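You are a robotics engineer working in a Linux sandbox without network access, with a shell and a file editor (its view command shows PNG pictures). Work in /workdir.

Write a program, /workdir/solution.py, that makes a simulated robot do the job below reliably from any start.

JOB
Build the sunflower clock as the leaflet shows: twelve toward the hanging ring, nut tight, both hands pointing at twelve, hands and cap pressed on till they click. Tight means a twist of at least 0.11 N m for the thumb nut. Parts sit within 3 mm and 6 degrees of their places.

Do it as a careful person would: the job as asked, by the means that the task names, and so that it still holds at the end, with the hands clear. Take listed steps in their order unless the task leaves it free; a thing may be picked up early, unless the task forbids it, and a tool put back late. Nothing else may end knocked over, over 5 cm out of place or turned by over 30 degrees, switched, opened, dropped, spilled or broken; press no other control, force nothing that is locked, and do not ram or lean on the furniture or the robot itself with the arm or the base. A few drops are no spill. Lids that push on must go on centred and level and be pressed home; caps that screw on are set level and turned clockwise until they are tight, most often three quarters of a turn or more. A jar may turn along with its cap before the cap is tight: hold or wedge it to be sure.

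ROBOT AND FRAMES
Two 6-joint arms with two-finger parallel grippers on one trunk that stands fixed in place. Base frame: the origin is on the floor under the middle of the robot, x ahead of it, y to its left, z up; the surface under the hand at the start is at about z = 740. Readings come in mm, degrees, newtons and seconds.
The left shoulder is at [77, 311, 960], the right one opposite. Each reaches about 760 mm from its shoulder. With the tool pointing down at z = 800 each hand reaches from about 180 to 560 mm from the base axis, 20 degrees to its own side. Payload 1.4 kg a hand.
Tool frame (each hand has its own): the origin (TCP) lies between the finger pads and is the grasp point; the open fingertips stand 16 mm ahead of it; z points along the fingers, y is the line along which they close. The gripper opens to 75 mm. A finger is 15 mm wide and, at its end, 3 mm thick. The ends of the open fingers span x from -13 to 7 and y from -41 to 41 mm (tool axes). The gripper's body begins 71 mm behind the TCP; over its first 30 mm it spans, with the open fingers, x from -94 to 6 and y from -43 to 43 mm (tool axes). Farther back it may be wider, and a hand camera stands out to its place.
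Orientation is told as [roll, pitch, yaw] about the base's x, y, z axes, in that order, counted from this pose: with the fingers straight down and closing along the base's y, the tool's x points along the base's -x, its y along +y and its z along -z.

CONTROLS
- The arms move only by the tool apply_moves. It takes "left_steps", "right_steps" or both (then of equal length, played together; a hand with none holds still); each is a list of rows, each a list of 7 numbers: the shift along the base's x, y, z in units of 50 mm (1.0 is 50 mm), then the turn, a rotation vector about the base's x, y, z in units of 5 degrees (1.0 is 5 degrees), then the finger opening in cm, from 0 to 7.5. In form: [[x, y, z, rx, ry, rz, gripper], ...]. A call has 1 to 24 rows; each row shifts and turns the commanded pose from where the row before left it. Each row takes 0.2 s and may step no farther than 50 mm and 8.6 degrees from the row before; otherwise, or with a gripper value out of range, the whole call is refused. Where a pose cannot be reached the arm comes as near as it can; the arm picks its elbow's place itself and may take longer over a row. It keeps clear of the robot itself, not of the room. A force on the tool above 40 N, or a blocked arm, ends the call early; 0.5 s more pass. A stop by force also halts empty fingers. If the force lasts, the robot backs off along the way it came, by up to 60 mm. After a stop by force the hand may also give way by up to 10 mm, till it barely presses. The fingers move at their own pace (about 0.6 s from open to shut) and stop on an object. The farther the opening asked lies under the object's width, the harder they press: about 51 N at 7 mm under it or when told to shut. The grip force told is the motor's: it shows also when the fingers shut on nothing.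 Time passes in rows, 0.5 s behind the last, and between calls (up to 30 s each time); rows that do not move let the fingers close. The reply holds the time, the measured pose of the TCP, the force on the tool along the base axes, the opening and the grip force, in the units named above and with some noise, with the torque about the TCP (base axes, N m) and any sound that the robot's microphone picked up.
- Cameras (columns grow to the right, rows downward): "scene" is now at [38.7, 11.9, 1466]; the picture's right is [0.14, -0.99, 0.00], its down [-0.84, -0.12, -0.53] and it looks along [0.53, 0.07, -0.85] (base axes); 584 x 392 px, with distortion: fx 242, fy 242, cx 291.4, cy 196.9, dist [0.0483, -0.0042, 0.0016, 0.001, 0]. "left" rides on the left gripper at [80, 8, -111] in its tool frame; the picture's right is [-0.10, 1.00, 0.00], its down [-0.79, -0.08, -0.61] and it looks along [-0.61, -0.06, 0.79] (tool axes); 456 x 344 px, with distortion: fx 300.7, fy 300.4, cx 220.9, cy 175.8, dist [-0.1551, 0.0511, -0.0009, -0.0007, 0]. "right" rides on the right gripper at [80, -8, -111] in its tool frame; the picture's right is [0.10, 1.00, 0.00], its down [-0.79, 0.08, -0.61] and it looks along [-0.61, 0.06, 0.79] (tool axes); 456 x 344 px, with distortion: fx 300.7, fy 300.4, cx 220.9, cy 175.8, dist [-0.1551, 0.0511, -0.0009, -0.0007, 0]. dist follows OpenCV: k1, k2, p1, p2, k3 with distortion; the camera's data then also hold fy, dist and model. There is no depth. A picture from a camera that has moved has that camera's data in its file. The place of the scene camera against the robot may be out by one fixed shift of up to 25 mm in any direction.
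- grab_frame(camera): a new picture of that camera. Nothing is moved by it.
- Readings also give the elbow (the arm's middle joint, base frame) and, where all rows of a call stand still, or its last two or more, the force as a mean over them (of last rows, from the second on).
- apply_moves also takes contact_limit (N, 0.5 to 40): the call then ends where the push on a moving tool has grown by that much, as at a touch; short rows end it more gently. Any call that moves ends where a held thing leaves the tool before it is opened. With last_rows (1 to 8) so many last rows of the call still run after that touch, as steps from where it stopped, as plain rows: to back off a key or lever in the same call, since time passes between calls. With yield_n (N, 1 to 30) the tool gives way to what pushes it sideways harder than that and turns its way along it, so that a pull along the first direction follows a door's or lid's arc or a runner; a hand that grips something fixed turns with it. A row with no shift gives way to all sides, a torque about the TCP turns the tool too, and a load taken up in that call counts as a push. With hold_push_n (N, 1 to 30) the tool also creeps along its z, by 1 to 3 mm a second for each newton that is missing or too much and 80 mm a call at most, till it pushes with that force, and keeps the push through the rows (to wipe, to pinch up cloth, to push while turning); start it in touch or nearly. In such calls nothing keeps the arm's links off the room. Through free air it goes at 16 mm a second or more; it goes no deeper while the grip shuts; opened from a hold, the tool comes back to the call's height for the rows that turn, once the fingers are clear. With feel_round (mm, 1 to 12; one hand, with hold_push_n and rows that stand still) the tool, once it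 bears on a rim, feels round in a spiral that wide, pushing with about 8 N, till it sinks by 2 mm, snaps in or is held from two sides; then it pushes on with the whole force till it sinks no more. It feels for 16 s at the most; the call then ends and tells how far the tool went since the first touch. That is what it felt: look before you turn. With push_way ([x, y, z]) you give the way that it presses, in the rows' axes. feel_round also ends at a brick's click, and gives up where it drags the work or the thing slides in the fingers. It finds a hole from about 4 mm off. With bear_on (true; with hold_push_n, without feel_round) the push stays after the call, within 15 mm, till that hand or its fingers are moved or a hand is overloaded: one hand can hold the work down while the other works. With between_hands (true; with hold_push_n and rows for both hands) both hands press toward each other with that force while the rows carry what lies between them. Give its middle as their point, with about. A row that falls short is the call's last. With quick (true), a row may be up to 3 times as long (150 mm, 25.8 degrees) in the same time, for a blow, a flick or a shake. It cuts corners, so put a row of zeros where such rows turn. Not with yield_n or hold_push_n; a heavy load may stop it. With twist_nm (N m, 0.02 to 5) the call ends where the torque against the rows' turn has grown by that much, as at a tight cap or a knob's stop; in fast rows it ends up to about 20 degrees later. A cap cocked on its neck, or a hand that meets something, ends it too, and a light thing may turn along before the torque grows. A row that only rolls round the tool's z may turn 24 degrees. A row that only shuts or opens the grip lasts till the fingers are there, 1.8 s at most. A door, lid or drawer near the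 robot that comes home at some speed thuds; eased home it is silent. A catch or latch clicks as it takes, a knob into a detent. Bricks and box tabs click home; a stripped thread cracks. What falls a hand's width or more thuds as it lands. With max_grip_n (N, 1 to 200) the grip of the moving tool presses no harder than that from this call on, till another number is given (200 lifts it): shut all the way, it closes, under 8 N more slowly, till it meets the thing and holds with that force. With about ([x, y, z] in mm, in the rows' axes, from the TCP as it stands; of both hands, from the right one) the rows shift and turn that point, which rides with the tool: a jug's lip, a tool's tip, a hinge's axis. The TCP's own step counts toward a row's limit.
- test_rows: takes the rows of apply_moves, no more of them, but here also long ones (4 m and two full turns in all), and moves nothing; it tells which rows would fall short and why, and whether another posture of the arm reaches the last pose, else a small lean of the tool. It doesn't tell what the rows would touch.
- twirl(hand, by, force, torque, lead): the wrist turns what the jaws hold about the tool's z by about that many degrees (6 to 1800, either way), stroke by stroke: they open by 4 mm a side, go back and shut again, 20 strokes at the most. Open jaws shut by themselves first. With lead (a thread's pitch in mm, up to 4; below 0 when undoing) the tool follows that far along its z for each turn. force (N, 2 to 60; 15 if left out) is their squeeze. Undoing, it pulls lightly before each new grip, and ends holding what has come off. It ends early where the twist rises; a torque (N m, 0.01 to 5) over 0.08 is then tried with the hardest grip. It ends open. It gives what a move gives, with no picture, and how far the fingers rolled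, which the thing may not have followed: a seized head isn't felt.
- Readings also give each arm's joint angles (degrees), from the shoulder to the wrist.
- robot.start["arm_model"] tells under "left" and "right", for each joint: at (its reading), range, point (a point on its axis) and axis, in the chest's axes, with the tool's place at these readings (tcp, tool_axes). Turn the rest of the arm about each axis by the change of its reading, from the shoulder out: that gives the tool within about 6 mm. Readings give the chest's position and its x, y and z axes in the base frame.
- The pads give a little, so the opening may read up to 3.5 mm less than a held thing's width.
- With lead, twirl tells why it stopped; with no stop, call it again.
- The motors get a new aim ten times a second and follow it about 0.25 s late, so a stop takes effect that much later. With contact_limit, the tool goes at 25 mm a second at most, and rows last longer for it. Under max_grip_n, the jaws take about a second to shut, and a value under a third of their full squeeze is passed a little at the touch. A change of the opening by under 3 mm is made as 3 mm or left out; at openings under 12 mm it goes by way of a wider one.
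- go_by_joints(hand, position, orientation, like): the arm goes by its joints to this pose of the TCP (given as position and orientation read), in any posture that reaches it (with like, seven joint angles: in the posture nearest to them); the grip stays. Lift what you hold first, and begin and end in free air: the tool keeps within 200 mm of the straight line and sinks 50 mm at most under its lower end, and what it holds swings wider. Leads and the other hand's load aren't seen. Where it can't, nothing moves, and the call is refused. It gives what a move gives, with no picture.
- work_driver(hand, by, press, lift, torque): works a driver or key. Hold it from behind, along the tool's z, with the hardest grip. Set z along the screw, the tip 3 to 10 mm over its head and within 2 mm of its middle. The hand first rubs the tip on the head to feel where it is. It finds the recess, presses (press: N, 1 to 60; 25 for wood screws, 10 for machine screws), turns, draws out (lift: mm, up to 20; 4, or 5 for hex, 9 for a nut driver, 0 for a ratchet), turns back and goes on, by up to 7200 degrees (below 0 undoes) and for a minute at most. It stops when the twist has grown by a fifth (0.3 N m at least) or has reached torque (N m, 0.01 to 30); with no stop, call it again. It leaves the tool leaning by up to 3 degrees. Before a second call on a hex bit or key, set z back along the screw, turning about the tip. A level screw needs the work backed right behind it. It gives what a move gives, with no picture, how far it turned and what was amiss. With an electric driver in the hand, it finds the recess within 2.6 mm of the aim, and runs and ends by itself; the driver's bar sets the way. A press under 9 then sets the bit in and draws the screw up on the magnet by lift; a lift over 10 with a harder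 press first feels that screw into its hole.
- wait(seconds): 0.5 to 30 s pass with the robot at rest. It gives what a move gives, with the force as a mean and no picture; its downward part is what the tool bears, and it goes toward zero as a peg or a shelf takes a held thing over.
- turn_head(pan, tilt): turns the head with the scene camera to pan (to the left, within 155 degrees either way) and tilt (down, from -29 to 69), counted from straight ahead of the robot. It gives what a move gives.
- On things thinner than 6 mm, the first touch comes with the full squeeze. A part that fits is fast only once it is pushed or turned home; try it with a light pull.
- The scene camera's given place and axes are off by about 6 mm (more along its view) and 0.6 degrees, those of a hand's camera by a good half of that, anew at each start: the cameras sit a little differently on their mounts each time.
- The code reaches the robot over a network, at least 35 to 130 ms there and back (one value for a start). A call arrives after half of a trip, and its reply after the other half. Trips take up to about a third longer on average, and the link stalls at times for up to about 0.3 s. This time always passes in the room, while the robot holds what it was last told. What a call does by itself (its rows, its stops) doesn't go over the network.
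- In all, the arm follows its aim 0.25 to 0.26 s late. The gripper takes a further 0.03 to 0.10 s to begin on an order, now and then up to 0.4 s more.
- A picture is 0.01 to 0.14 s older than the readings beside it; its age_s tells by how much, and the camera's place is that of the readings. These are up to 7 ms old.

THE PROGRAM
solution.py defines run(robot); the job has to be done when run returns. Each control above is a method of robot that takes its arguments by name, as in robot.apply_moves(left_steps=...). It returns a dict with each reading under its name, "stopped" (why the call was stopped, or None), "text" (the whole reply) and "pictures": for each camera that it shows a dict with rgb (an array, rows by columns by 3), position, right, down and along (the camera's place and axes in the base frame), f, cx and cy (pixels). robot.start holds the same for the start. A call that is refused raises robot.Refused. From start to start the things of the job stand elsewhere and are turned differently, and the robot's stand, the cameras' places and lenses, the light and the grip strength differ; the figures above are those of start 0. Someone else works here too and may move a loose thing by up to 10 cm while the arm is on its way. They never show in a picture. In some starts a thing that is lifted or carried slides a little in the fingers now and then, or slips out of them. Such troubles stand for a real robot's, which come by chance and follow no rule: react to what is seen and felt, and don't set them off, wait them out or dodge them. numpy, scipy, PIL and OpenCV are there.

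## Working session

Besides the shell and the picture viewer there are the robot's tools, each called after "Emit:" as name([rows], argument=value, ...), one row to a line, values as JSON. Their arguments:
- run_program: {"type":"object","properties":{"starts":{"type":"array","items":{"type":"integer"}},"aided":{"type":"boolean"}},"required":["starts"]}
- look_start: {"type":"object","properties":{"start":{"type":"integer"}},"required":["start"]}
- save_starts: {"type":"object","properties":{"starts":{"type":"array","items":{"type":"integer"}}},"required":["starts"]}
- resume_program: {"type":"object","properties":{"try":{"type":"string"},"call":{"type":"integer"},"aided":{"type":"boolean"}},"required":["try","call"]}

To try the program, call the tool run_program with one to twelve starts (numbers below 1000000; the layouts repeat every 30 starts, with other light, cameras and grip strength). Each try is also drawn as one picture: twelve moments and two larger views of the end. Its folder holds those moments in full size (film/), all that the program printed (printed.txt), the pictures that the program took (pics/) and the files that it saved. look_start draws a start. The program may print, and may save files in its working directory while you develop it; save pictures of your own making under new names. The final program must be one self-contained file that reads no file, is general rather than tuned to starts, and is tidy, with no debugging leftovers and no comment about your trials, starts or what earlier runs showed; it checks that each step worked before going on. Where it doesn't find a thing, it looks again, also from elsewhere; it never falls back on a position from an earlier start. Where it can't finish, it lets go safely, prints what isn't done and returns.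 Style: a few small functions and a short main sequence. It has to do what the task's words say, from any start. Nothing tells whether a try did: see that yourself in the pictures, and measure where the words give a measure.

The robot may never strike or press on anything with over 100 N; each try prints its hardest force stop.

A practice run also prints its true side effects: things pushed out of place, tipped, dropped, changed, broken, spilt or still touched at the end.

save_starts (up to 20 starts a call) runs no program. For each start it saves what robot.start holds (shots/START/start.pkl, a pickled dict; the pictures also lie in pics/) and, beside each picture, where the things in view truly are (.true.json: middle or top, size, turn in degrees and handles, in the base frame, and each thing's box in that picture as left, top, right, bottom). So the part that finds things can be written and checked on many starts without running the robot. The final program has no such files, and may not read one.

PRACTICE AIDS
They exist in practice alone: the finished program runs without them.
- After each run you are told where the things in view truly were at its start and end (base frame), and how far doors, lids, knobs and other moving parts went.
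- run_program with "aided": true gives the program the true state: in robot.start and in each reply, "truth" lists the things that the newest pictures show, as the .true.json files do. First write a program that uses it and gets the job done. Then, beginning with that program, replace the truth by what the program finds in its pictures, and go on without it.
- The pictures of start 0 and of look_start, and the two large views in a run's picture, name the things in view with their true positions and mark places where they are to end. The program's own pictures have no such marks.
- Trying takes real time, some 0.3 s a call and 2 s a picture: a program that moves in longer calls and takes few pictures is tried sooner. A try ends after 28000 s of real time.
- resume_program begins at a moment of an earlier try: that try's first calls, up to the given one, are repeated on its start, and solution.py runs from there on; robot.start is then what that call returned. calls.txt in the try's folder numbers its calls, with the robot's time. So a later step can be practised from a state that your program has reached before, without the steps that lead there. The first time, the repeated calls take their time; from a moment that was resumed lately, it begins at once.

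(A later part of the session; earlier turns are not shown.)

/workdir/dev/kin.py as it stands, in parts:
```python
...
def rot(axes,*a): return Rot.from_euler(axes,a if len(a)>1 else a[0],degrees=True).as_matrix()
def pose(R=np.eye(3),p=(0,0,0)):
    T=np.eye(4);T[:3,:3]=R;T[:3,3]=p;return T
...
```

View /tmp/a.png

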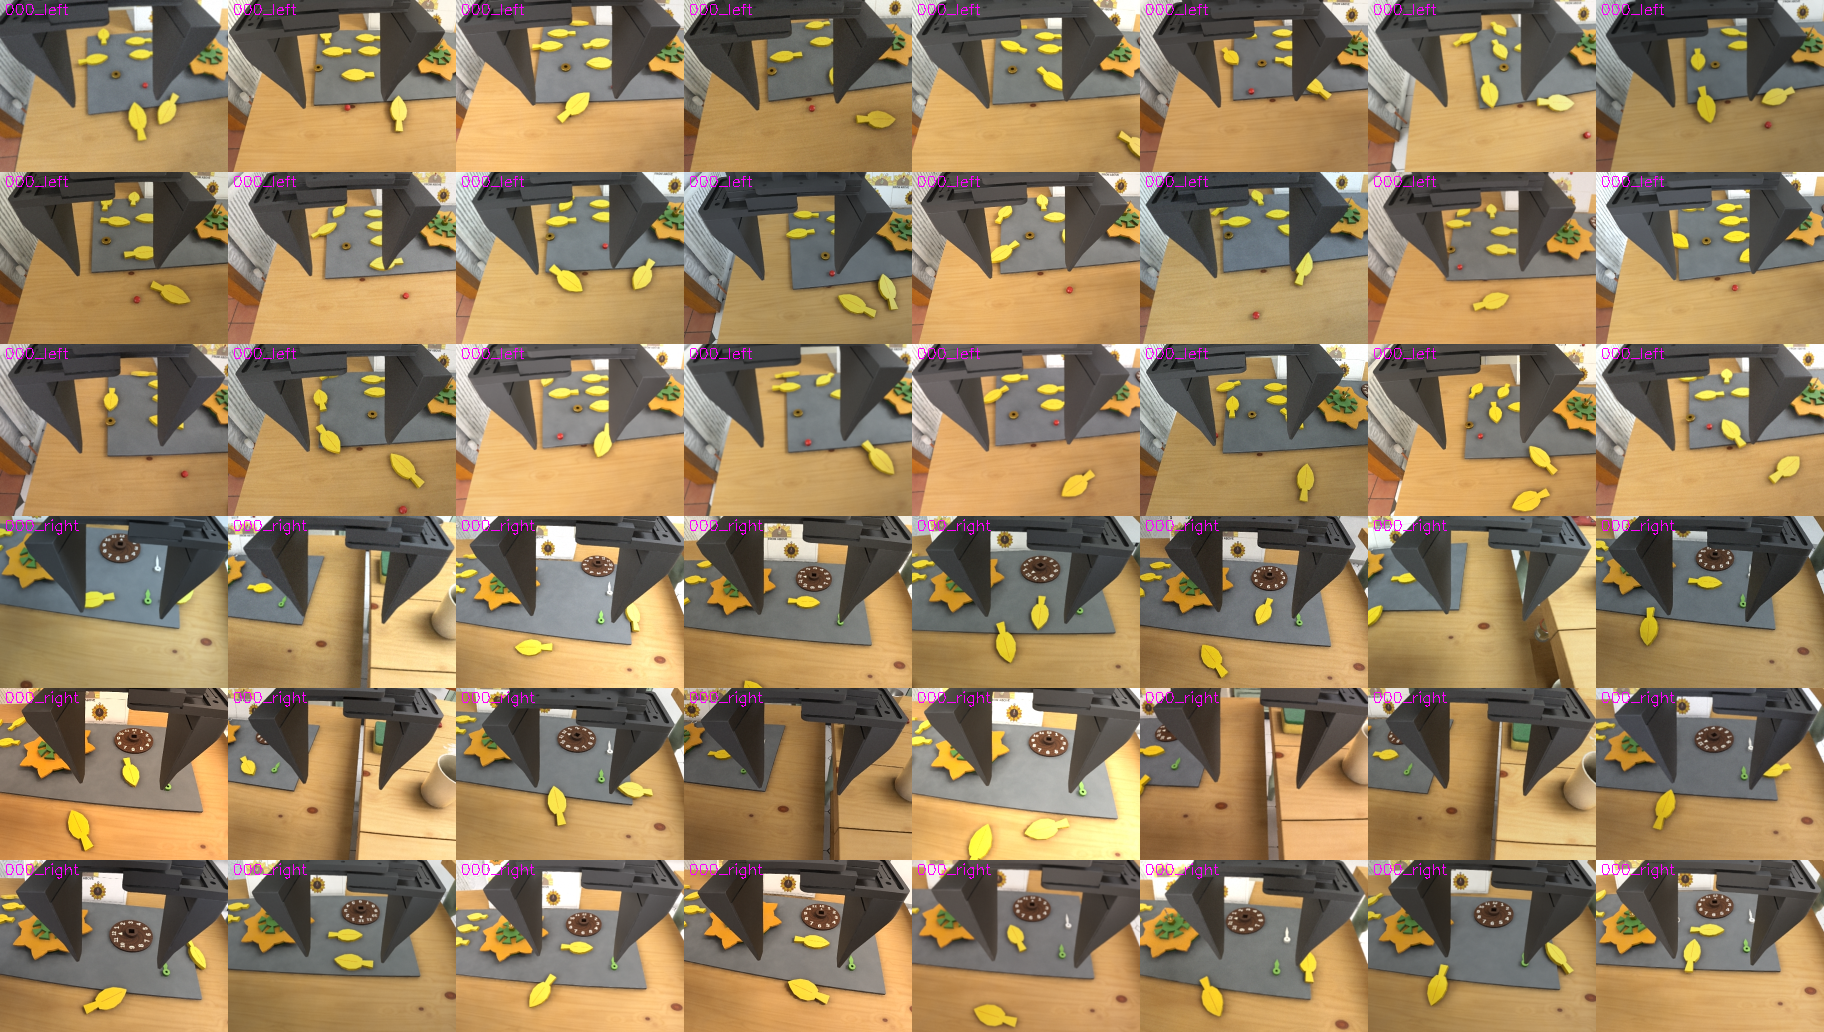

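```bash
cd /workdir; cat > dev/util.py <<'E'
import sys,json,pickle,cv2,numpy as np
sys.path.insert(0,'/workdir/dev')
np.set_printoptions(precision=2,suppress=True,linewidth=170)
def loadpic(path):
    d=json.load(open(path[:-4]+'.json')); d={k:(np.array(v) if isinstance(v,list) else v) for k,v in d.items()}
    d['rgb']=cv2.imread(path)[:,:,::-1].copy(); return d
E
cat > /tmp/r.py <<'E'
import sys;sys.path.insert(0,'/workdir/dev')
from util import *
from kin import *
B='runs/005_start9/pics/'
def K(p): return np.array([[p['f'],0,p['cx']],[0,p['fy'],p['cy']],[0,0,1]])
def rect(p,rv,tv,z,half,s,c=(0,0)):
    g=(np.arange(2*half*s+1)/s-half); X,Y=np.meshgrid(g+c[0],-g+c[1])
    uv=cv2.projectPoints(np.c_[X.ravel(),Y.ravel(),np.full(X.size,z)],rv,tv,K(p),p['dist'])[0].reshape(*X.shape,2).astype('f')
    im=cv2.remap(p['rgb'],uv[...,0],uv[...,1],cv2.INTER_CUBIC)[:,:,::-1].copy()
    for k in range(-half//10*10,half+1,10):
        for l in range(-half//10*10,half+1,10): cv2.circle(im,(int((k+half)*s),int((l+half)*s)),2 if k and l else 3,(255,0,0),-1)
    return im
p=loadpic(B+'184_left.png')
uv=np.array([(107,248),(196,336.5),(354,316),(402,215),(280,117),(201,113)],float); uv=np.array([455,343])-uv
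ang=np.radians([45,90,135,180,270,315]); P=np.c_[125*np.cos(ang),125*np.sin(ang),np.zeros(6)]
ok,rv,tv=cv2.solvePnP(P,uv,K(p),p['dist'],flags=cv2.SOLVEPNP_IPPE)
rv,tv=cv2.solvePnPRefineLM(P,uv,K(p),p['dist'],rv,tv)
print(cv2.projectPoints(P,rv,tv,K(p),p['dist'])[0][:,0]-uv); R=cv2.Rodrigues(rv)[0];print(-R.T@tv.ravel(),p['position']-[555,105,774],R[2],p['along'])
a=rect(p,rv,tv,0,130,3);b=rect(p,rv,tv,9,65,6,(0,0))
p=loadpic(B+'212_left.png'); R=np.array([p['right'],p['down'],p['along']]); rv=cv2.Rodrigues(R)[0]; tv=-R@p['position']
c=rect(p,rv,tv,759,65,6,(510,330))
cv2.imwrite('/tmp/a.png',np.hstack([a,b]));cv2.imwrite('/tmp/b.png',c)
E
python3 /tmp/r.py
```

```text
[[-0.07  1.33]
 [-1.02  1.86]
 [ 0.49 -0.2 ]
 [-2.04 -3.17]
 [-0.28  4.97]
 [ 3.82 -5.25]]
[-44.43 171.62 187.22] [-44.5 167.9 180. ] [ 0.24 -0.7  -0.68] [ 0.22 -0.71 -0.67]
```

View /tmp/a.png

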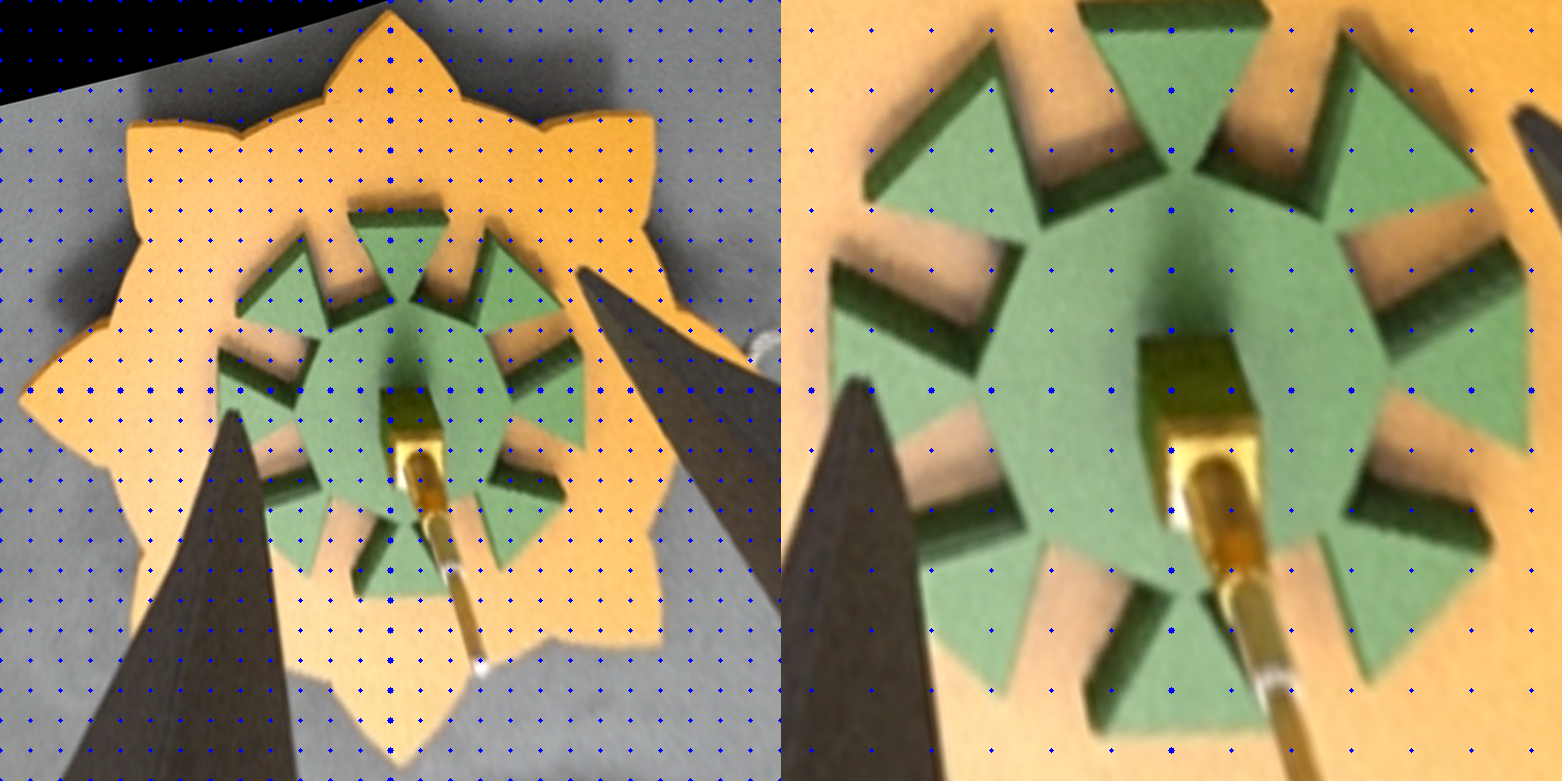

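View /tmp/b.png

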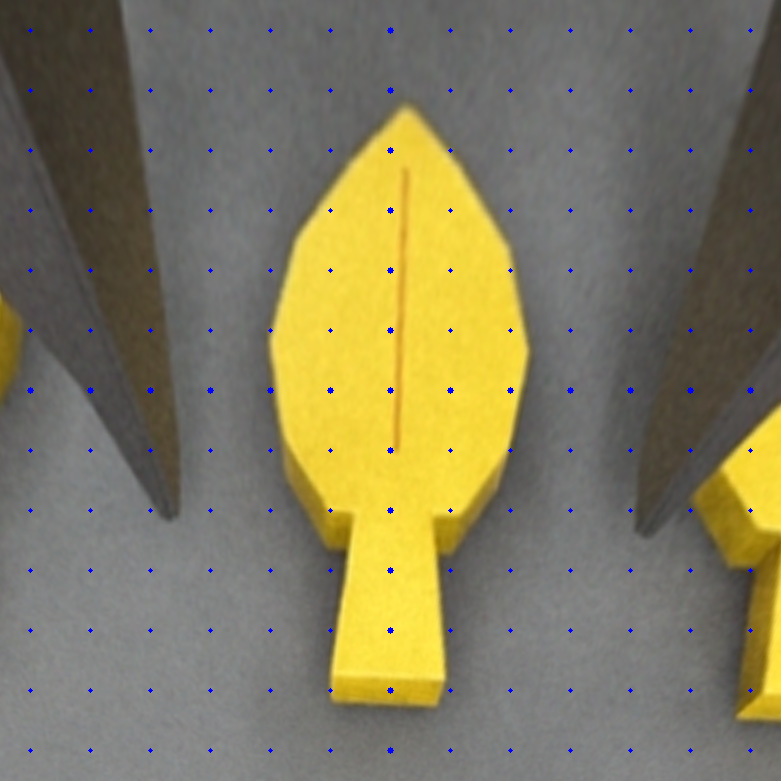

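```bash
cd /workdir; cat > dev/fit0.py <<'E'
import cv2, numpy as np
from scipy.spatial import ConvexHull
from scipy.ndimage import gaussian_filter1d
from kin import *
def move(T,P): return np.asarray(P)@T[:3,:3].T+T[:3,3]
def inv(T): return np.linalg.inv(T)
def unit(v): return v/np.linalg.norm(v,axis=-1,keepdims=True)
def prism(outline,z0,z1): return np.array([(x,y,z) for z in(z0,z1) for x,y in outline],float)
def mirrored(half): return list(half)+[(x,-y) for x,y in half if y]
def lathe(*profile,sides=32):
    a=np.arange(sides)*2*np.pi/sides
    return np.vstack([np.c_[r*np.cos(a),r*np.sin(a),np.full(sides,z)] for r,z in profile])
def turned(P,deg): return P@rot('z',deg).T
class Shape:
    def __init__(self,solids,step=2.0):
        planes,first,marks=[],[],[];base=0
        self.colours=np.array([c for c,_ in solids]); self.points=np.vstack([p for _,p in solids]); self.ref=[]
        for k,(_,pts) in enumerate(solids):
            hull=ConvexHull(pts); first.append(sum(map(len,planes)))
            planes.append(np.unique(hull.equations.round(5),axis=0))
            for i,near in enumerate(hull.neighbors):
                for j in near[near>i]:
                    n1,n2=hull.equations[[i,j],:3]
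                    if n1@n2>0.9999: continue
                    ia,ib=np.intersect1d(hull.simplices[i],hull.simplices[j]); a,b=pts[ia],pts[ib]
                    n=max(1,round(np.linalg.norm(b-a)/step))
                    for f in (np.arange(n)+.5)/n:
                        marks.append([*(a+f*(b-a)),*unit(b-a),*n1,*n2,k]); self.ref.append((base+ia,base+ib,f))
            base+=len(pts)
        self.planes,self.first,self.marks=np.vstack(planes).astype('f'),np.array(first),np.array(marks); self.ref=np.array(self.ref)
    def cast(self,X,rays):
        B=inv(X); n,d=self.planes[:,:3],self.planes[:,3]
        slope=(rays@B[:3,:3].T).astype('f')@n.T; slope[slope==0]=1e-9
        t=-(n@B[:3,3]+d).astype('f')/slope
        enter=np.maximum.reduceat(np.where(slope<0,t,0),self.first,axis=1)
        leave=np.minimum.reduceat(np.where(slope>0,t,np.inf),self.first,axis=1)
        enter[enter>=leave]=np.inf
        return enter.min(1),self.colours[enter.argmin(1)]
def ramp(x,a,b): return np.clip((x-a)/(b-a),0,1)
def tint(rgb,colour):
    h,s,v=np.moveaxis(cv2.cvtColor(np.float32(rgb),cv2.COLOR_RGB2HSV),-1,0); h=np.where(h>270,h-360,h)
    return {'yellow':lambda:ramp(h,34,54)*ramp(h,85,68)*ramp(s,.15,.45),
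     'green':lambda:ramp(h,50,90)*ramp(h,180,150)*ramp(s,.08,.25),
     'orange':lambda:ramp(h,70,48)*ramp(h,10,22)*ramp(s,.1,.7),
     'brass':lambda:ramp(h,70,52)*ramp(h,20,32)*ramp(s,.2,.55),
     'brown':lambda:ramp(h,42,28)*ramp(h,-25,-5)*ramp(s,.1,.3)*ramp(v,.7,.4),
     'red':lambda:ramp(abs(h),24,10)*ramp(s,.25,.55),
     'white':lambda:ramp(v,.3,.9)*ramp(s,.45,.2),
     'dark':lambda:ramp(v,.5,.15)*ramp(s,.8,.3),
     'any':lambda:v*0}[colour]()
class View:
    def __init__(self,pic):
        self.rgb=np.float32(pic['rgb'])/255; self.f=pic['f']
        self.K=np.array([[pic['f'],0,pic['cx']],[0,pic['fy'],pic['cy']],[0,0,1]]); self.dist=np.array(pic['dist'],float)
        self.T=pose(Rot.from_matrix(np.c_[pic['right'],pic['down'],pic['along']]).as_matrix(),pic['position'])
    def project(self,P):
        x,y=np.moveaxis(P[...,:2]/np.maximum(P[...,2:],1e-3),-1,0); r=np.minimum(x*x+y*y,3)
        k1,k2,p1,p2,k3=self.dist; g=1+r*(k1+r*(k2+r*k3))
        return np.stack([(x*g+2*p1*x*y+p2*(r+2*x*x))*self.K[0,0]+self.K[0,2],(y*g+2*p2*x*y+p1*(r+2*y*y))*self.K[1,1]+self.K[1,2]],-1)
    def sample(self,uv): return cv2.remap(self.rgb,uv.astype('f'),None,cv2.INTER_CUBIC,borderMode=cv2.BORDER_REPLICATE).clip(0,1)
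    def inside(self,uv,m=4): return (uv.min(-1)>m)&(uv[...,0]<self.rgb.shape[1]-m-1)&(uv[...,1]<self.rgb.shape[0]-m-1)
def cast(scene,rays):
    hits=[s.cast(X,rays) for s,X in scene]; depth=np.array([h[0] for h in hits]); k=depth.argmin(0); i=np.arange(len(rays))
    return depth[k,i],np.where(np.isfinite(depth[k,i]),np.array([h[1] for h in hits])[k,i],'')
def outline(view,shape,X,others):
    m=shape.marks; P=move(X,m[:,:3]); t,n1,n2=(m[:,i:i+3]@X[:3,:3].T for i in(3,6,9))
    idx=np.flatnonzero(((n1*P).sum(1)*(n2*P).sum(1)<0)&(P[:,2]>20)&view.inside(view.project(P)))
    P,out=P[idx],unit(np.cross(P[idx],t[idx])); out*=np.sign((out*(n1+n2)[idx]).sum(1))[:,None]*P[:,2:]/view.f
    colour=shape.colours[m[idx,12].astype(int)]; far=np.linalg.norm(P,axis=1); keep=np.ones(len(idx),bool)
    scene=[(shape,X)]+others
    for px in(-3,-1,1,3):
        depth,seen=cast(scene,unit(P+px*out))
        keep&=((seen==colour)&(depth>far-12)) if px<0 else (seen!=colour)&(depth>far-12)
        if px==-1: keep&=depth>far-4
    uv=view.project(P); along=unit(view.project(P+0.1*t[idx])-uv); normal=along[:,::-1]*[1,-1]
    normal*=np.sign((normal*(view.project(P+out)-uv)).sum(1))[:,None]
    return idx[keep],colour[keep],uv[keep],normal[keep]
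def edges(view,colour,uv,normal,reach):
    s=np.arange(-reach-3,reach+3.01,.5); at=uv[:,None]+s[:,None]*normal[:,None]; along=normal[:,None,::-1]*[1,-1]
    strip=sum(view.sample(at+k*along) for k in(-1,0,1))/3
    own=np.zeros(strip.shape[:2])
    for c in set(colour): own[colour==c]=tint(strip[colour==c],c)
    drop=-gaussian_filter1d(own,2.5,axis=1,order=1)*6.3
    drop[colour=='any']=1
    grad=np.linalg.norm(gaussian_filter1d(strip,1.2,axis=1,order=1),axis=2)
    peak=(grad>=np.roll(grad,1,1))&(grad>np.roll(grad,-1,1))&(abs(s)<=reach)
    score=peak*drop*np.sqrt(grad)*np.exp(-.5*(s/reach)**2)
    k=score.argmax(1).clip(1,len(s)-2); i=np.arange(len(k)); a,b,c=grad[i,k-1],grad[i,k],grad[i,k+1]
    return s[k]+.25*np.clip((a-c)/np.minimum(a-2*b+c,-1e-9),-1,1), ramp(drop[i,k],.05,.25)*ramp(b,.004,.015)*peak[i,k]
def nudge(X,d): return X@pose(Rot.from_rotvec(d[3:],degrees=True).as_matrix(),d[:3])
def gap(X,Y):
    D=inv(X)@Y; return np.r_[D[:3,3],Rot.from_matrix(D[:3,:3]).as_rotvec(degrees=True)]
def fit(view,shape,X,others=[],slack=(20,20,20,5,5,10),reaches=(12,8,5,3,2,2),prior=None):
    prior=X if prior is None else prior; pull=np.diag(1/np.square(slack))
    for reach in reaches:
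        idx,colour,uv,normal=outline(view,shape,X,others)
        if len(idx)<6: return X,0,None
        off,w=edges(view,colour,uv,normal,reach); P=shape.marks[idx,:3]
        J=np.stack([((view.project(move(nudge(X,e*.01),P))-uv)*normal).sum(1)*100 for e in np.eye(6)],1)
        d=np.zeros(6);back=gap(X,prior)
        for scale in np.geomspace(reach,reach/5,6):
            k=w/(1+((off-J@d)/scale)**2)**2
            d=np.linalg.solve(J.T@(J*k[:,None])+pull,J.T@(k*off)+pull@back)
        X=nudge(X,d); res=off-J@d
    return X,np.mean((w>.3)&(abs(res)<1)),(idx,uv+off[:,None]*normal,normal,w,res)
def draw(view,shape,X,others=[],s=3,im=None):
    if im is None: im=cv2.resize(np.uint8(view.rgb[:,:,::-1]*255),None,fx=s,fy=s,interpolation=cv2.INTER_CUBIC)
    idx,colour,uv,normal=outline(view,shape,X,others)
    if len(idx):
      off,w=edges(view,colour,uv,normal,2)
      for p,o,k in zip(uv,off,w): cv2.circle(im,tuple(np.int32((p+.5)*s)),1,(255,0,0) if k>.3 and abs(o)<1 else (0,0,255),-1)
    return im
def calibrate(make,par,free,obs,iters=6,others=lambda o:[],sig=3):
    """obs: list of [view,X]; refines par (dict) and poses"""
    for it in range(iters):
        sh=Shape(make(par)); H=np.eye(len(free))/sig**2; g=np.zeros(len(free)); q=[]
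        D=[(np.vstack([p for _,p in make({**par,k:par[k]+.01})])-sh.points)*100 for k in free]
        for o in obs:
            v=o[0];o[1],good,(idx,uv,n,w,res)=fit(v,sh,o[1],others(o),reaches=(10,6,4) if it==0 else (4,2.5) if it<3 else (2,2),slack=(20,20,20,10,10,10)); X=o[1];q.append(good)
            P=sh.marks[idx,:3];u0=v.project(move(X,P)); r=((uv-u0)*n).sum(1); ia,ib,f=sh.ref[idx].T;ia,ib=ia.astype(int),ib.astype(int)
            J=np.stack([((v.project(move(nudge(X,e*.01),P))-u0)*n).sum(1)*100 for e in np.eye(6)],1)
            G=np.stack([((v.project(move(X,P+.01*(d[ia]*(1-f[:,None])+d[ib]*f[:,None])))-u0)*n).sum(1)*100 for d in D],1)
            k=np.sqrt(w/(1+(r/(2 if it<3 else .7))**2))[:,None]; J,G,r=J*k,G*k,r*k[:,0]
            G2=G-J@np.linalg.solve(J.T@J+np.diag([0,0,0,.04,.04,.04]),J.T@G); H+=G2.T@G2; g+=G2.T@r
        d=np.linalg.solve(H,g)
        for k,x in zip(free,d): par[k]+=x
    sd=np.sqrt(np.diag(np.linalg.inv(H)))*.4
    print(' '.join(f'{k}={par[k]:.2f}({s:.2f})' for k,s in zip(free,sd))); print(np.round(q,2))
    return Shape(make(par))
E
cat > dev/cal1.py <<'E'
import sys;sys.path.insert(0,'/workdir/dev')
from util import *
from fit0 import *
A='runs/004_start9/pics/';B='runs/005_start9/pics/'
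def clock(p):
    c,s=np.cos(np.pi/8),np.sin(np.pi/8)
    tooth=mirrored([(p['r0']*c+p['w0']*s,p['r0']*s-p['w0']*c),(p['r1']*c+p['w1']*s,p['r1']*s-p['w1']*c)])
    S=[('green',lathe((p['rb'],-25),(p['rb'],-p['t']))),('orange',lathe((p['rd'],-p['t']),(p['rd'],0),sides=48))]
    for k in range(8):
        S+=[('orange',turned(prism(mirrored([(p['tip'],0),(113,p['k1']),(102,p['k2']),(90,p['k3'])]),-p['t'],0),45*k)),('green',turned(prism(tooth,0,p['h']),45*k))]
    S+=[('green',np.vstack([turned(prism(mirrored([(p['r0'],p['w0'])]),0,p['h']),45*k+22.5) for k in range(8)]))]
    b=p['b']
    S+=[('brass',prism(mirrored([(b,b),(-b,b)]),p['h'],p['zb'])),('brass',lathe((p['rt'],p['zb']),(p['rt'],p['zt']),sides=16)),('any',lathe((p['rs'],p['zt']),(p['rs'],p['zs']),sides=16)),('any',lathe((p['rp'],p['zs']),(p['rp'],p['zp']),sides=16))]
    return S
par=dict(r0=32,w0=11,r1=60,w1=8,rb=85,t=4,rd=96,tip=125,k1=12,k2=20,k3=24,h=8,b=8,zb=23,rt=4.8,zt=38,rs=3,zs=49,rp=2,zp=65)
obs=[]
for f in [A+'013',A+'016',A+'018',A+'020',A+'023']+[B+x for x in('177','180','184','187','192','195','199')]:
    v=View(loadpic(f+'_left.png')); X0=inv(v.T)@pose(p=(555,105,774)); sh=Shape(clock(par))
    best=max((fit(v,sh,nudge(X0,np.array([dx,dy,0,0,0,0.])),reaches=(20,12,8,5,3)) for dx in(-8,8) for dy in(-8,8)),key=lambda r:r[1])
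    obs.append([v,best[0]]); print(f[-3:],best[1],gap(X0,best[0]))
sh=calibrate(clock,par,[k for k in par if k!='tip'],obs,iters=8)
pickle.dump((par,[o[1] for o in obs]),open('dev/clockcal.pkl','wb'))
cv2.imwrite('/tmp/a.png',np.vstack([np.hstack([draw(obs[i][0],sh,obs[i][1],s=2)[::-1,::-1] for i in r]) for r in((2,3),(7,11))]))
E
time python3 dev/cal1.py
```

```text
013 0.7061855670103093 [-2.3  -0.3  -4.42 -0.29  1.3  -2.28]
016 0.6234309623430963 [ 1.76 -1.72 -3.98 -0.68  0.91 -2.16]
018 0.7088235294117647 [-1.51 -0.03 -4.49 -0.5   1.39 -2.2 ]
020 0.6706766917293233 [ 1.06 -6.11 -3.34 -0.14 -0.12 -3.21]
023 0.5682989690721649 [-4.52 -3.91 -1.72 -0.98 -0.14 -2.68]
177 0.757496740547588 [-1.54 -5.36 -5.24 -0.33  1.05 -2.26]
180 0.7367741935483871 [ 0.16 -4.61 -5.   -0.28  0.89 -2.25]
184 0.693853427895981 [-4.79 -4.67 -5.11 -0.72  0.78 -2.16]
187 0.6921151439299124 [ 1.91 -4.29 -5.06 -0.25  1.24 -2.42]
192 0.5487944890929966 [-8.87 -2.12 -4.96 -0.86  1.02 -2.01]
195 0.7589285714285714 [-2.07 -7.4  -3.83 -0.4   0.88 -2.35]
199 0.6290322580645161 [ 1.86 -7.16 -4.76  0.63  0.39 -2.18]
r0=33.16(0.02) w0=11.13(0.02) r1=60.81(0.02) w1=7.79(0.02) rb=87.09(0.05) t=5.43(0.03) rd=98.08(0.02) k1=12.36(0.03) k2=20.16(0.03) k3=26.57(0.08) h=7.35(0.02) b=7.79(0.02) zb=23.11(0.07) rt=4.25(0.04) zt=38.66(0.06) rs=3.07(0.03) zs=49.83(0.09) rp=1.94(0.02) zp=65.92(0.05)
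[0.9  0.75 0.89 0.81 0.72 0.9  0.9  0.83 0.84 0.7  0.88 0.8 ]
real	0m11.405s
user	0m21.091s
sys	0m1.352s
```

View /tmp/a.png

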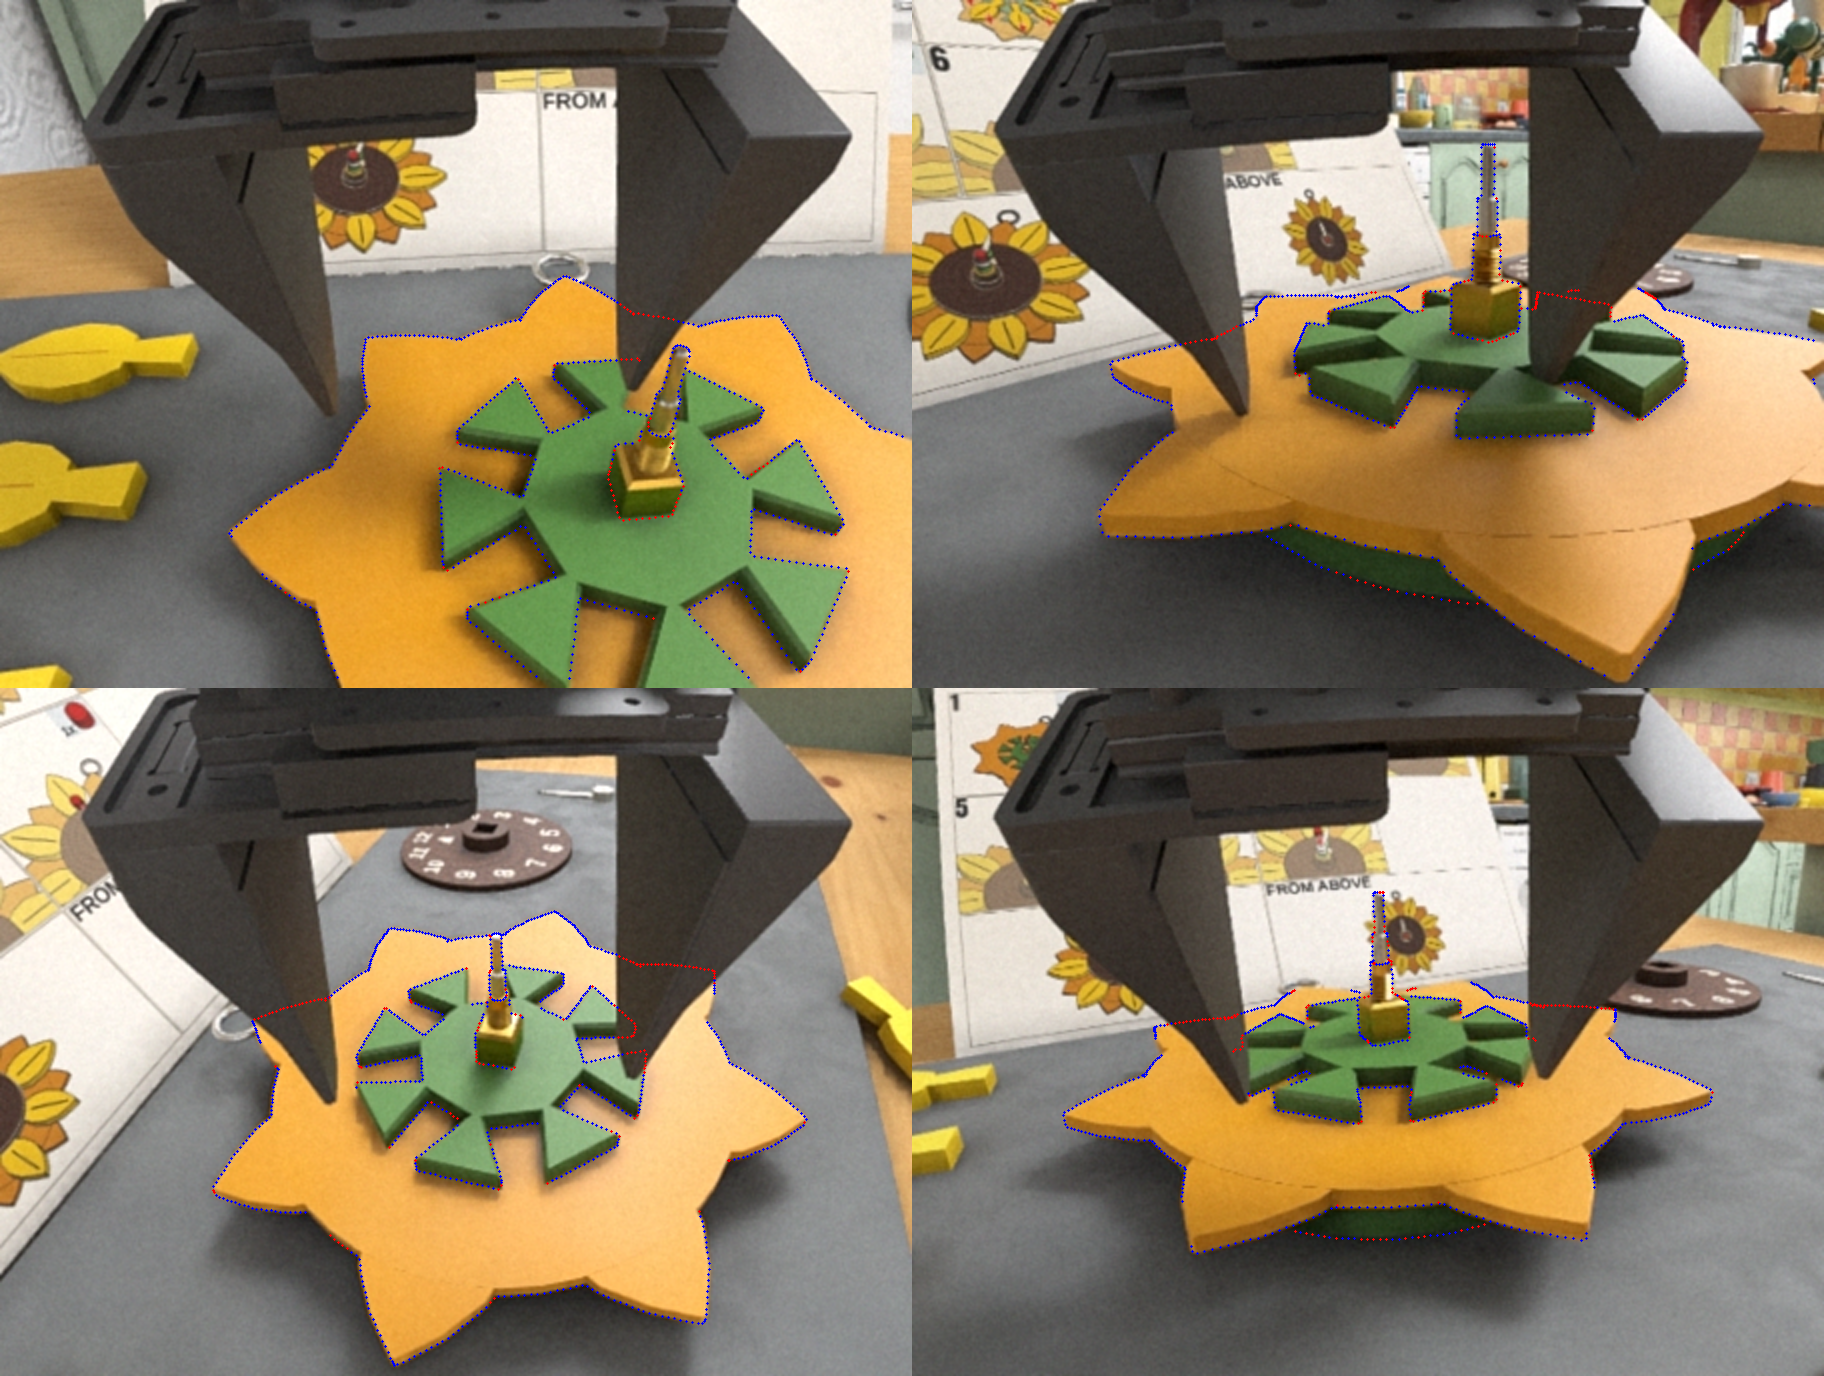

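```bash
cd /workdir; cat > dev/cal2.py <<'E'
import sys;sys.path.insert(0,'/workdir/dev')
from util import *
from fit0 import *
A='runs/004_start9/pics/';B='runs/005_start9/pics/'
def V(f): return View(loadpic(f+'.png'))
def start(sh,f,p,yaw,r=8):
    v=V(f);X0=inv(v.T)@pose(rot('z',yaw),p)
    best=max((fit(v,sh,nudge(X0,np.array([dx,dy,0,0,0,0.])),reaches=(20,12,8,5,3),slack=(20,20,6,2,2,6)) for dx in(-r,0,r) for dy in(-r,0,r)),key=lambda r:r[1])
    print(f[-9:],round(best[1],2),gap(X0,best[0])); return [v,best[0]]
def show(o,sh,half=60):
    im=draw(o[0],sh,o[1],s=4);c=np.int32(o[0].project(o[1][:3,3])*4)
    im=cv2.copyMakeBorder(im,*[half*4]*4,0)[c[1]:c[1]+half*8,c[0]:c[0]+half*8]; return cv2.resize(im,(400,400),interpolation=cv2.INTER_AREA)[::-1,::-1]
ims=[]
def petal(p):
    return [('yellow',prism(mirrored([(-50,p['w0']),(p['x1'],p['w1'])]),0,p['h'])),('yellow',prism(mirrored([(p['x1'],p['w2']),(p['x3'],p['w3']),(p['x4'],p['w4']),(p['x5'],p['w5']),(p['x6'],p['w6']),(50,0)]),0,p['h']))]
par=dict(w0=10,x1=-21,w1=7,w2=11.5,x3=-8,w3=19.5,x4=8,w4=22.5,x5=26,w5=18.5,x6=40,w6=9,h=10); sh=Shape(petal(par))
obs=[start(sh,f,p,y) for f,p,y in[(B+'204_left',(510,329,749),90),(B+'204_left',(585,329,749),90),(B+'207_left',(510,329,749),90),(B+'207_left',(420,345,749),95),(B+'207_left',(660,329,749),90),(B+'212_left',(510,329,749),90),(A+'013_left',(660,329,749),90)]]
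sh=calibrate(petal,par,list(par),obs); ims+=[show(obs[i],sh,85) for i in(0,5)]
def nut(p): return [('brass',lathe((p['r']-.7,0),(p['r'],.7),(p['r'],p['h']-.7),(p['r']-.7,p['h'])))]
par=dict(r=14,h=9);sh=Shape(nut(par));obs=[start(sh,B+f+'_left',(495,459,749),0) for f in('216','219','204')]
sh=calibrate(nut,par,['h'],obs); ims+=[show(obs[1],sh,35)]
def cap(p): return [('red',lathe((p['r0'],0),(p['r0'],4),(p['r'],p['z1']),(p['r'],p['z2']),(p['rt'],p['h']),sides=24))]
par=dict(r0=7.2,r=7.5,z1=7,z2=9,rt=4,h=12);sh=Shape(cap(par),1);obs=[start(sh,B+f+'_left',(318,311,740),0) for f in('222','226')]
sh=calibrate(cap,par,['r0','z2','rt'],obs,sig=1); ims+=[show(obs[1],sh,25)]
def hand(c): return lambda p:[(c,lathe((9,0),(9,p['h']-.5),(8.5,p['h']),sides=24)),(c,prism(mirrored([(6,p['w0']),(p['x1'],p['w1']),(p['L'],0)]),0,p['t']))]
par=dict(h=9,w0=4,x1=24,w1=6,L=40,t=2);sh=Shape(hand('green')(par),1.5);obs=[start(sh,f,(445.5,-230,749),0) for f in(B+'263_right',B+'266_right',A+'045_right',B+'243_right')]
sh=calibrate(hand('green'),par,list(par),obs); ims+=[show(obs[1],sh,75)]
par=dict(h=9,w0=3,x1=40,w1=4,L=60,t=2);sh=Shape(hand('white')(par),1.5);obs=[start(sh,f,(555.5,-255,749),0) for f in(B+'256_right',B+'260_right',A+'040_right')]
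sh=calibrate(hand('white'),par,list(par),obs); ims+=[show(obs[0],sh,75)]
def face(p): return [('brown',lathe((66,0),(66,p['t']),sides=64))]
par=dict(t=5);sh=Shape(face(par));obs=[start(sh,f,(630,-135,749),0) for f in(B+'246_right',B+'250_right',B+'253_right',B+'256_right',A+'040_right')]
sh=calibrate(face,par,list(par),obs); ims+=[show(obs[0],sh,100),show(obs[2],sh,100)]
pickle.dump([o[1] for o in obs],open('dev/facecal.pkl','wb'))
cv2.imwrite('/tmp/a.png',np.vstack([np.hstack(ims[:4]),np.hstack(ims[4:])]))
def rect(v,X,z,half,s):
    g=(np.arange(2*half*s+1)/s-half); x,y=np.meshgrid(g,-g)
    im=np.uint8(v.sample(v.project(move(X,np.stack([x,y,x*0+z],-1))))[:,:,::-1]**.7*255).copy()
    for k in range(-half//10*10,half+1,10):
        for l in range(-half//10*10,half+1,10): cv2.circle(im,(int((k+half)*s),int((l+half)*s)),2 if k and l else 3,(255,0,0),-1)
    return im
cv2.imwrite('/tmp/b.png',np.hstack([rect(*obs[0],par['t'],70,5),rect(*obs[0],18,25,14)]))
E
time python3 dev/cal2.py
```

```text
/204_left 0.99 [-2.65 -3.37 -5.03  2.2  -1.31 -0.89]
/204_left 0.99 [-5.48 -3.15 -6.29  2.09 -0.3  -1.25]
/207_left 0.89 [-10.85   5.01  -9.6   -1.45  -0.62  -1.46]
/207_left 0.84 [-10.22  12.38 -14.74  -4.56   1.21   1.05]
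/207_left 1.0 [-13.62   4.11  -8.95   1.73   0.86  -2.68]
/212_left 0.99 [ 5.79 -1.52 -5.51  1.09  0.23 -2.01]
/013_left 0.99 [-4.31 -8.25 -9.65  1.66 -0.39 -1.66]
w0=9.83(0.06) x1=-21.63(0.10) w1=6.68(0.09) w2=11.35(0.11) x3=-8.88(0.23) w3=19.47(0.11) x4=7.83(0.25) w4=22.37(0.10) x5=25.73(0.23) w5=18.40(0.13) x6=40.11(0.44) w6=8.95(0.33) h=9.72(0.13)
[0.99 0.99 0.83 0.86 1.   0.99 1.  ]
/216_left 1.0 [ 7.02 -1.82 -7.52 -0.11  0.5   0.22]
/219_left 0.97 [ 6.54  5.08 -4.79  0.27  0.74 -0.04]
/204_left 1.0 [10.15 -0.3  -8.8  -0.39  0.36  0.02]
h=9.51(0.43)
[1.   0.97 1.  ]
/222_left 1.0 [ 1.29 -4.5  -3.61 -0.18 -0.02  0.05]
/226_left 0.98 [ 5.3  -3.61 -5.09  0.15  0.23 -0.25]
r0=7.30(0.13) z2=9.20(0.26) rt=4.00(0.40)
[1.   0.97]
263_right 0.84 [ 4.23  3.57 -2.52  0.34  1.38 -1.56]
266_right 0.94 [-4.88  4.03 -0.99  1.48  1.19 -4.  ]
045_right 0.98 [ 5.86  5.04 -0.02  0.32 -0.34 -2.9 ]
243_right 0.94 [-2.19  3.73 -6.19  0.3   0.59 -1.41]
h=9.31(0.21) w0=2.84(0.17) x1=24.48(0.35) w1=6.00(0.07) L=40.54(0.48) t=3.10(0.16)
[0.92 0.98 1.   0.96]
256_right 0.94 [ 4.13  1.17 -4.22  0.81  3.26 -1.59]
260_right 0.78 [  9.03 -18.95 -15.84   1.77   1.06   0.23]
040_right 0.28 [14.21 -3.53  1.07 -0.05 -0.49 -2.89]
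h=4.97(0.21) w0=3.23(0.13) x1=38.38(0.79) w1=4.29(0.09) L=66.28(1.05) t=-0.51(0.19)
[0.92 0.92 0.26]
246_right 1.0 [ 2.33  4.04 -8.27  1.08  3.11  0.18]
250_right 1.0 [ 3.88  0.89 -7.69  1.11  3.04  1.59]
253_right 0.92 [-1.36  1.56 -7.11  1.67  3.33  2.59]
256_right 0.84 [ 8.67 -0.85 -6.38  1.5   2.83  2.32]
040_right 0.1 [-27.28 -29.97  -0.39   0.33  -0.13   0.41]
t=4.84(0.22)
[1.   0.97 0.91 0.83 0.15]
real	0m4.108s
user	0m4.173s
sys	0m0.124s
```

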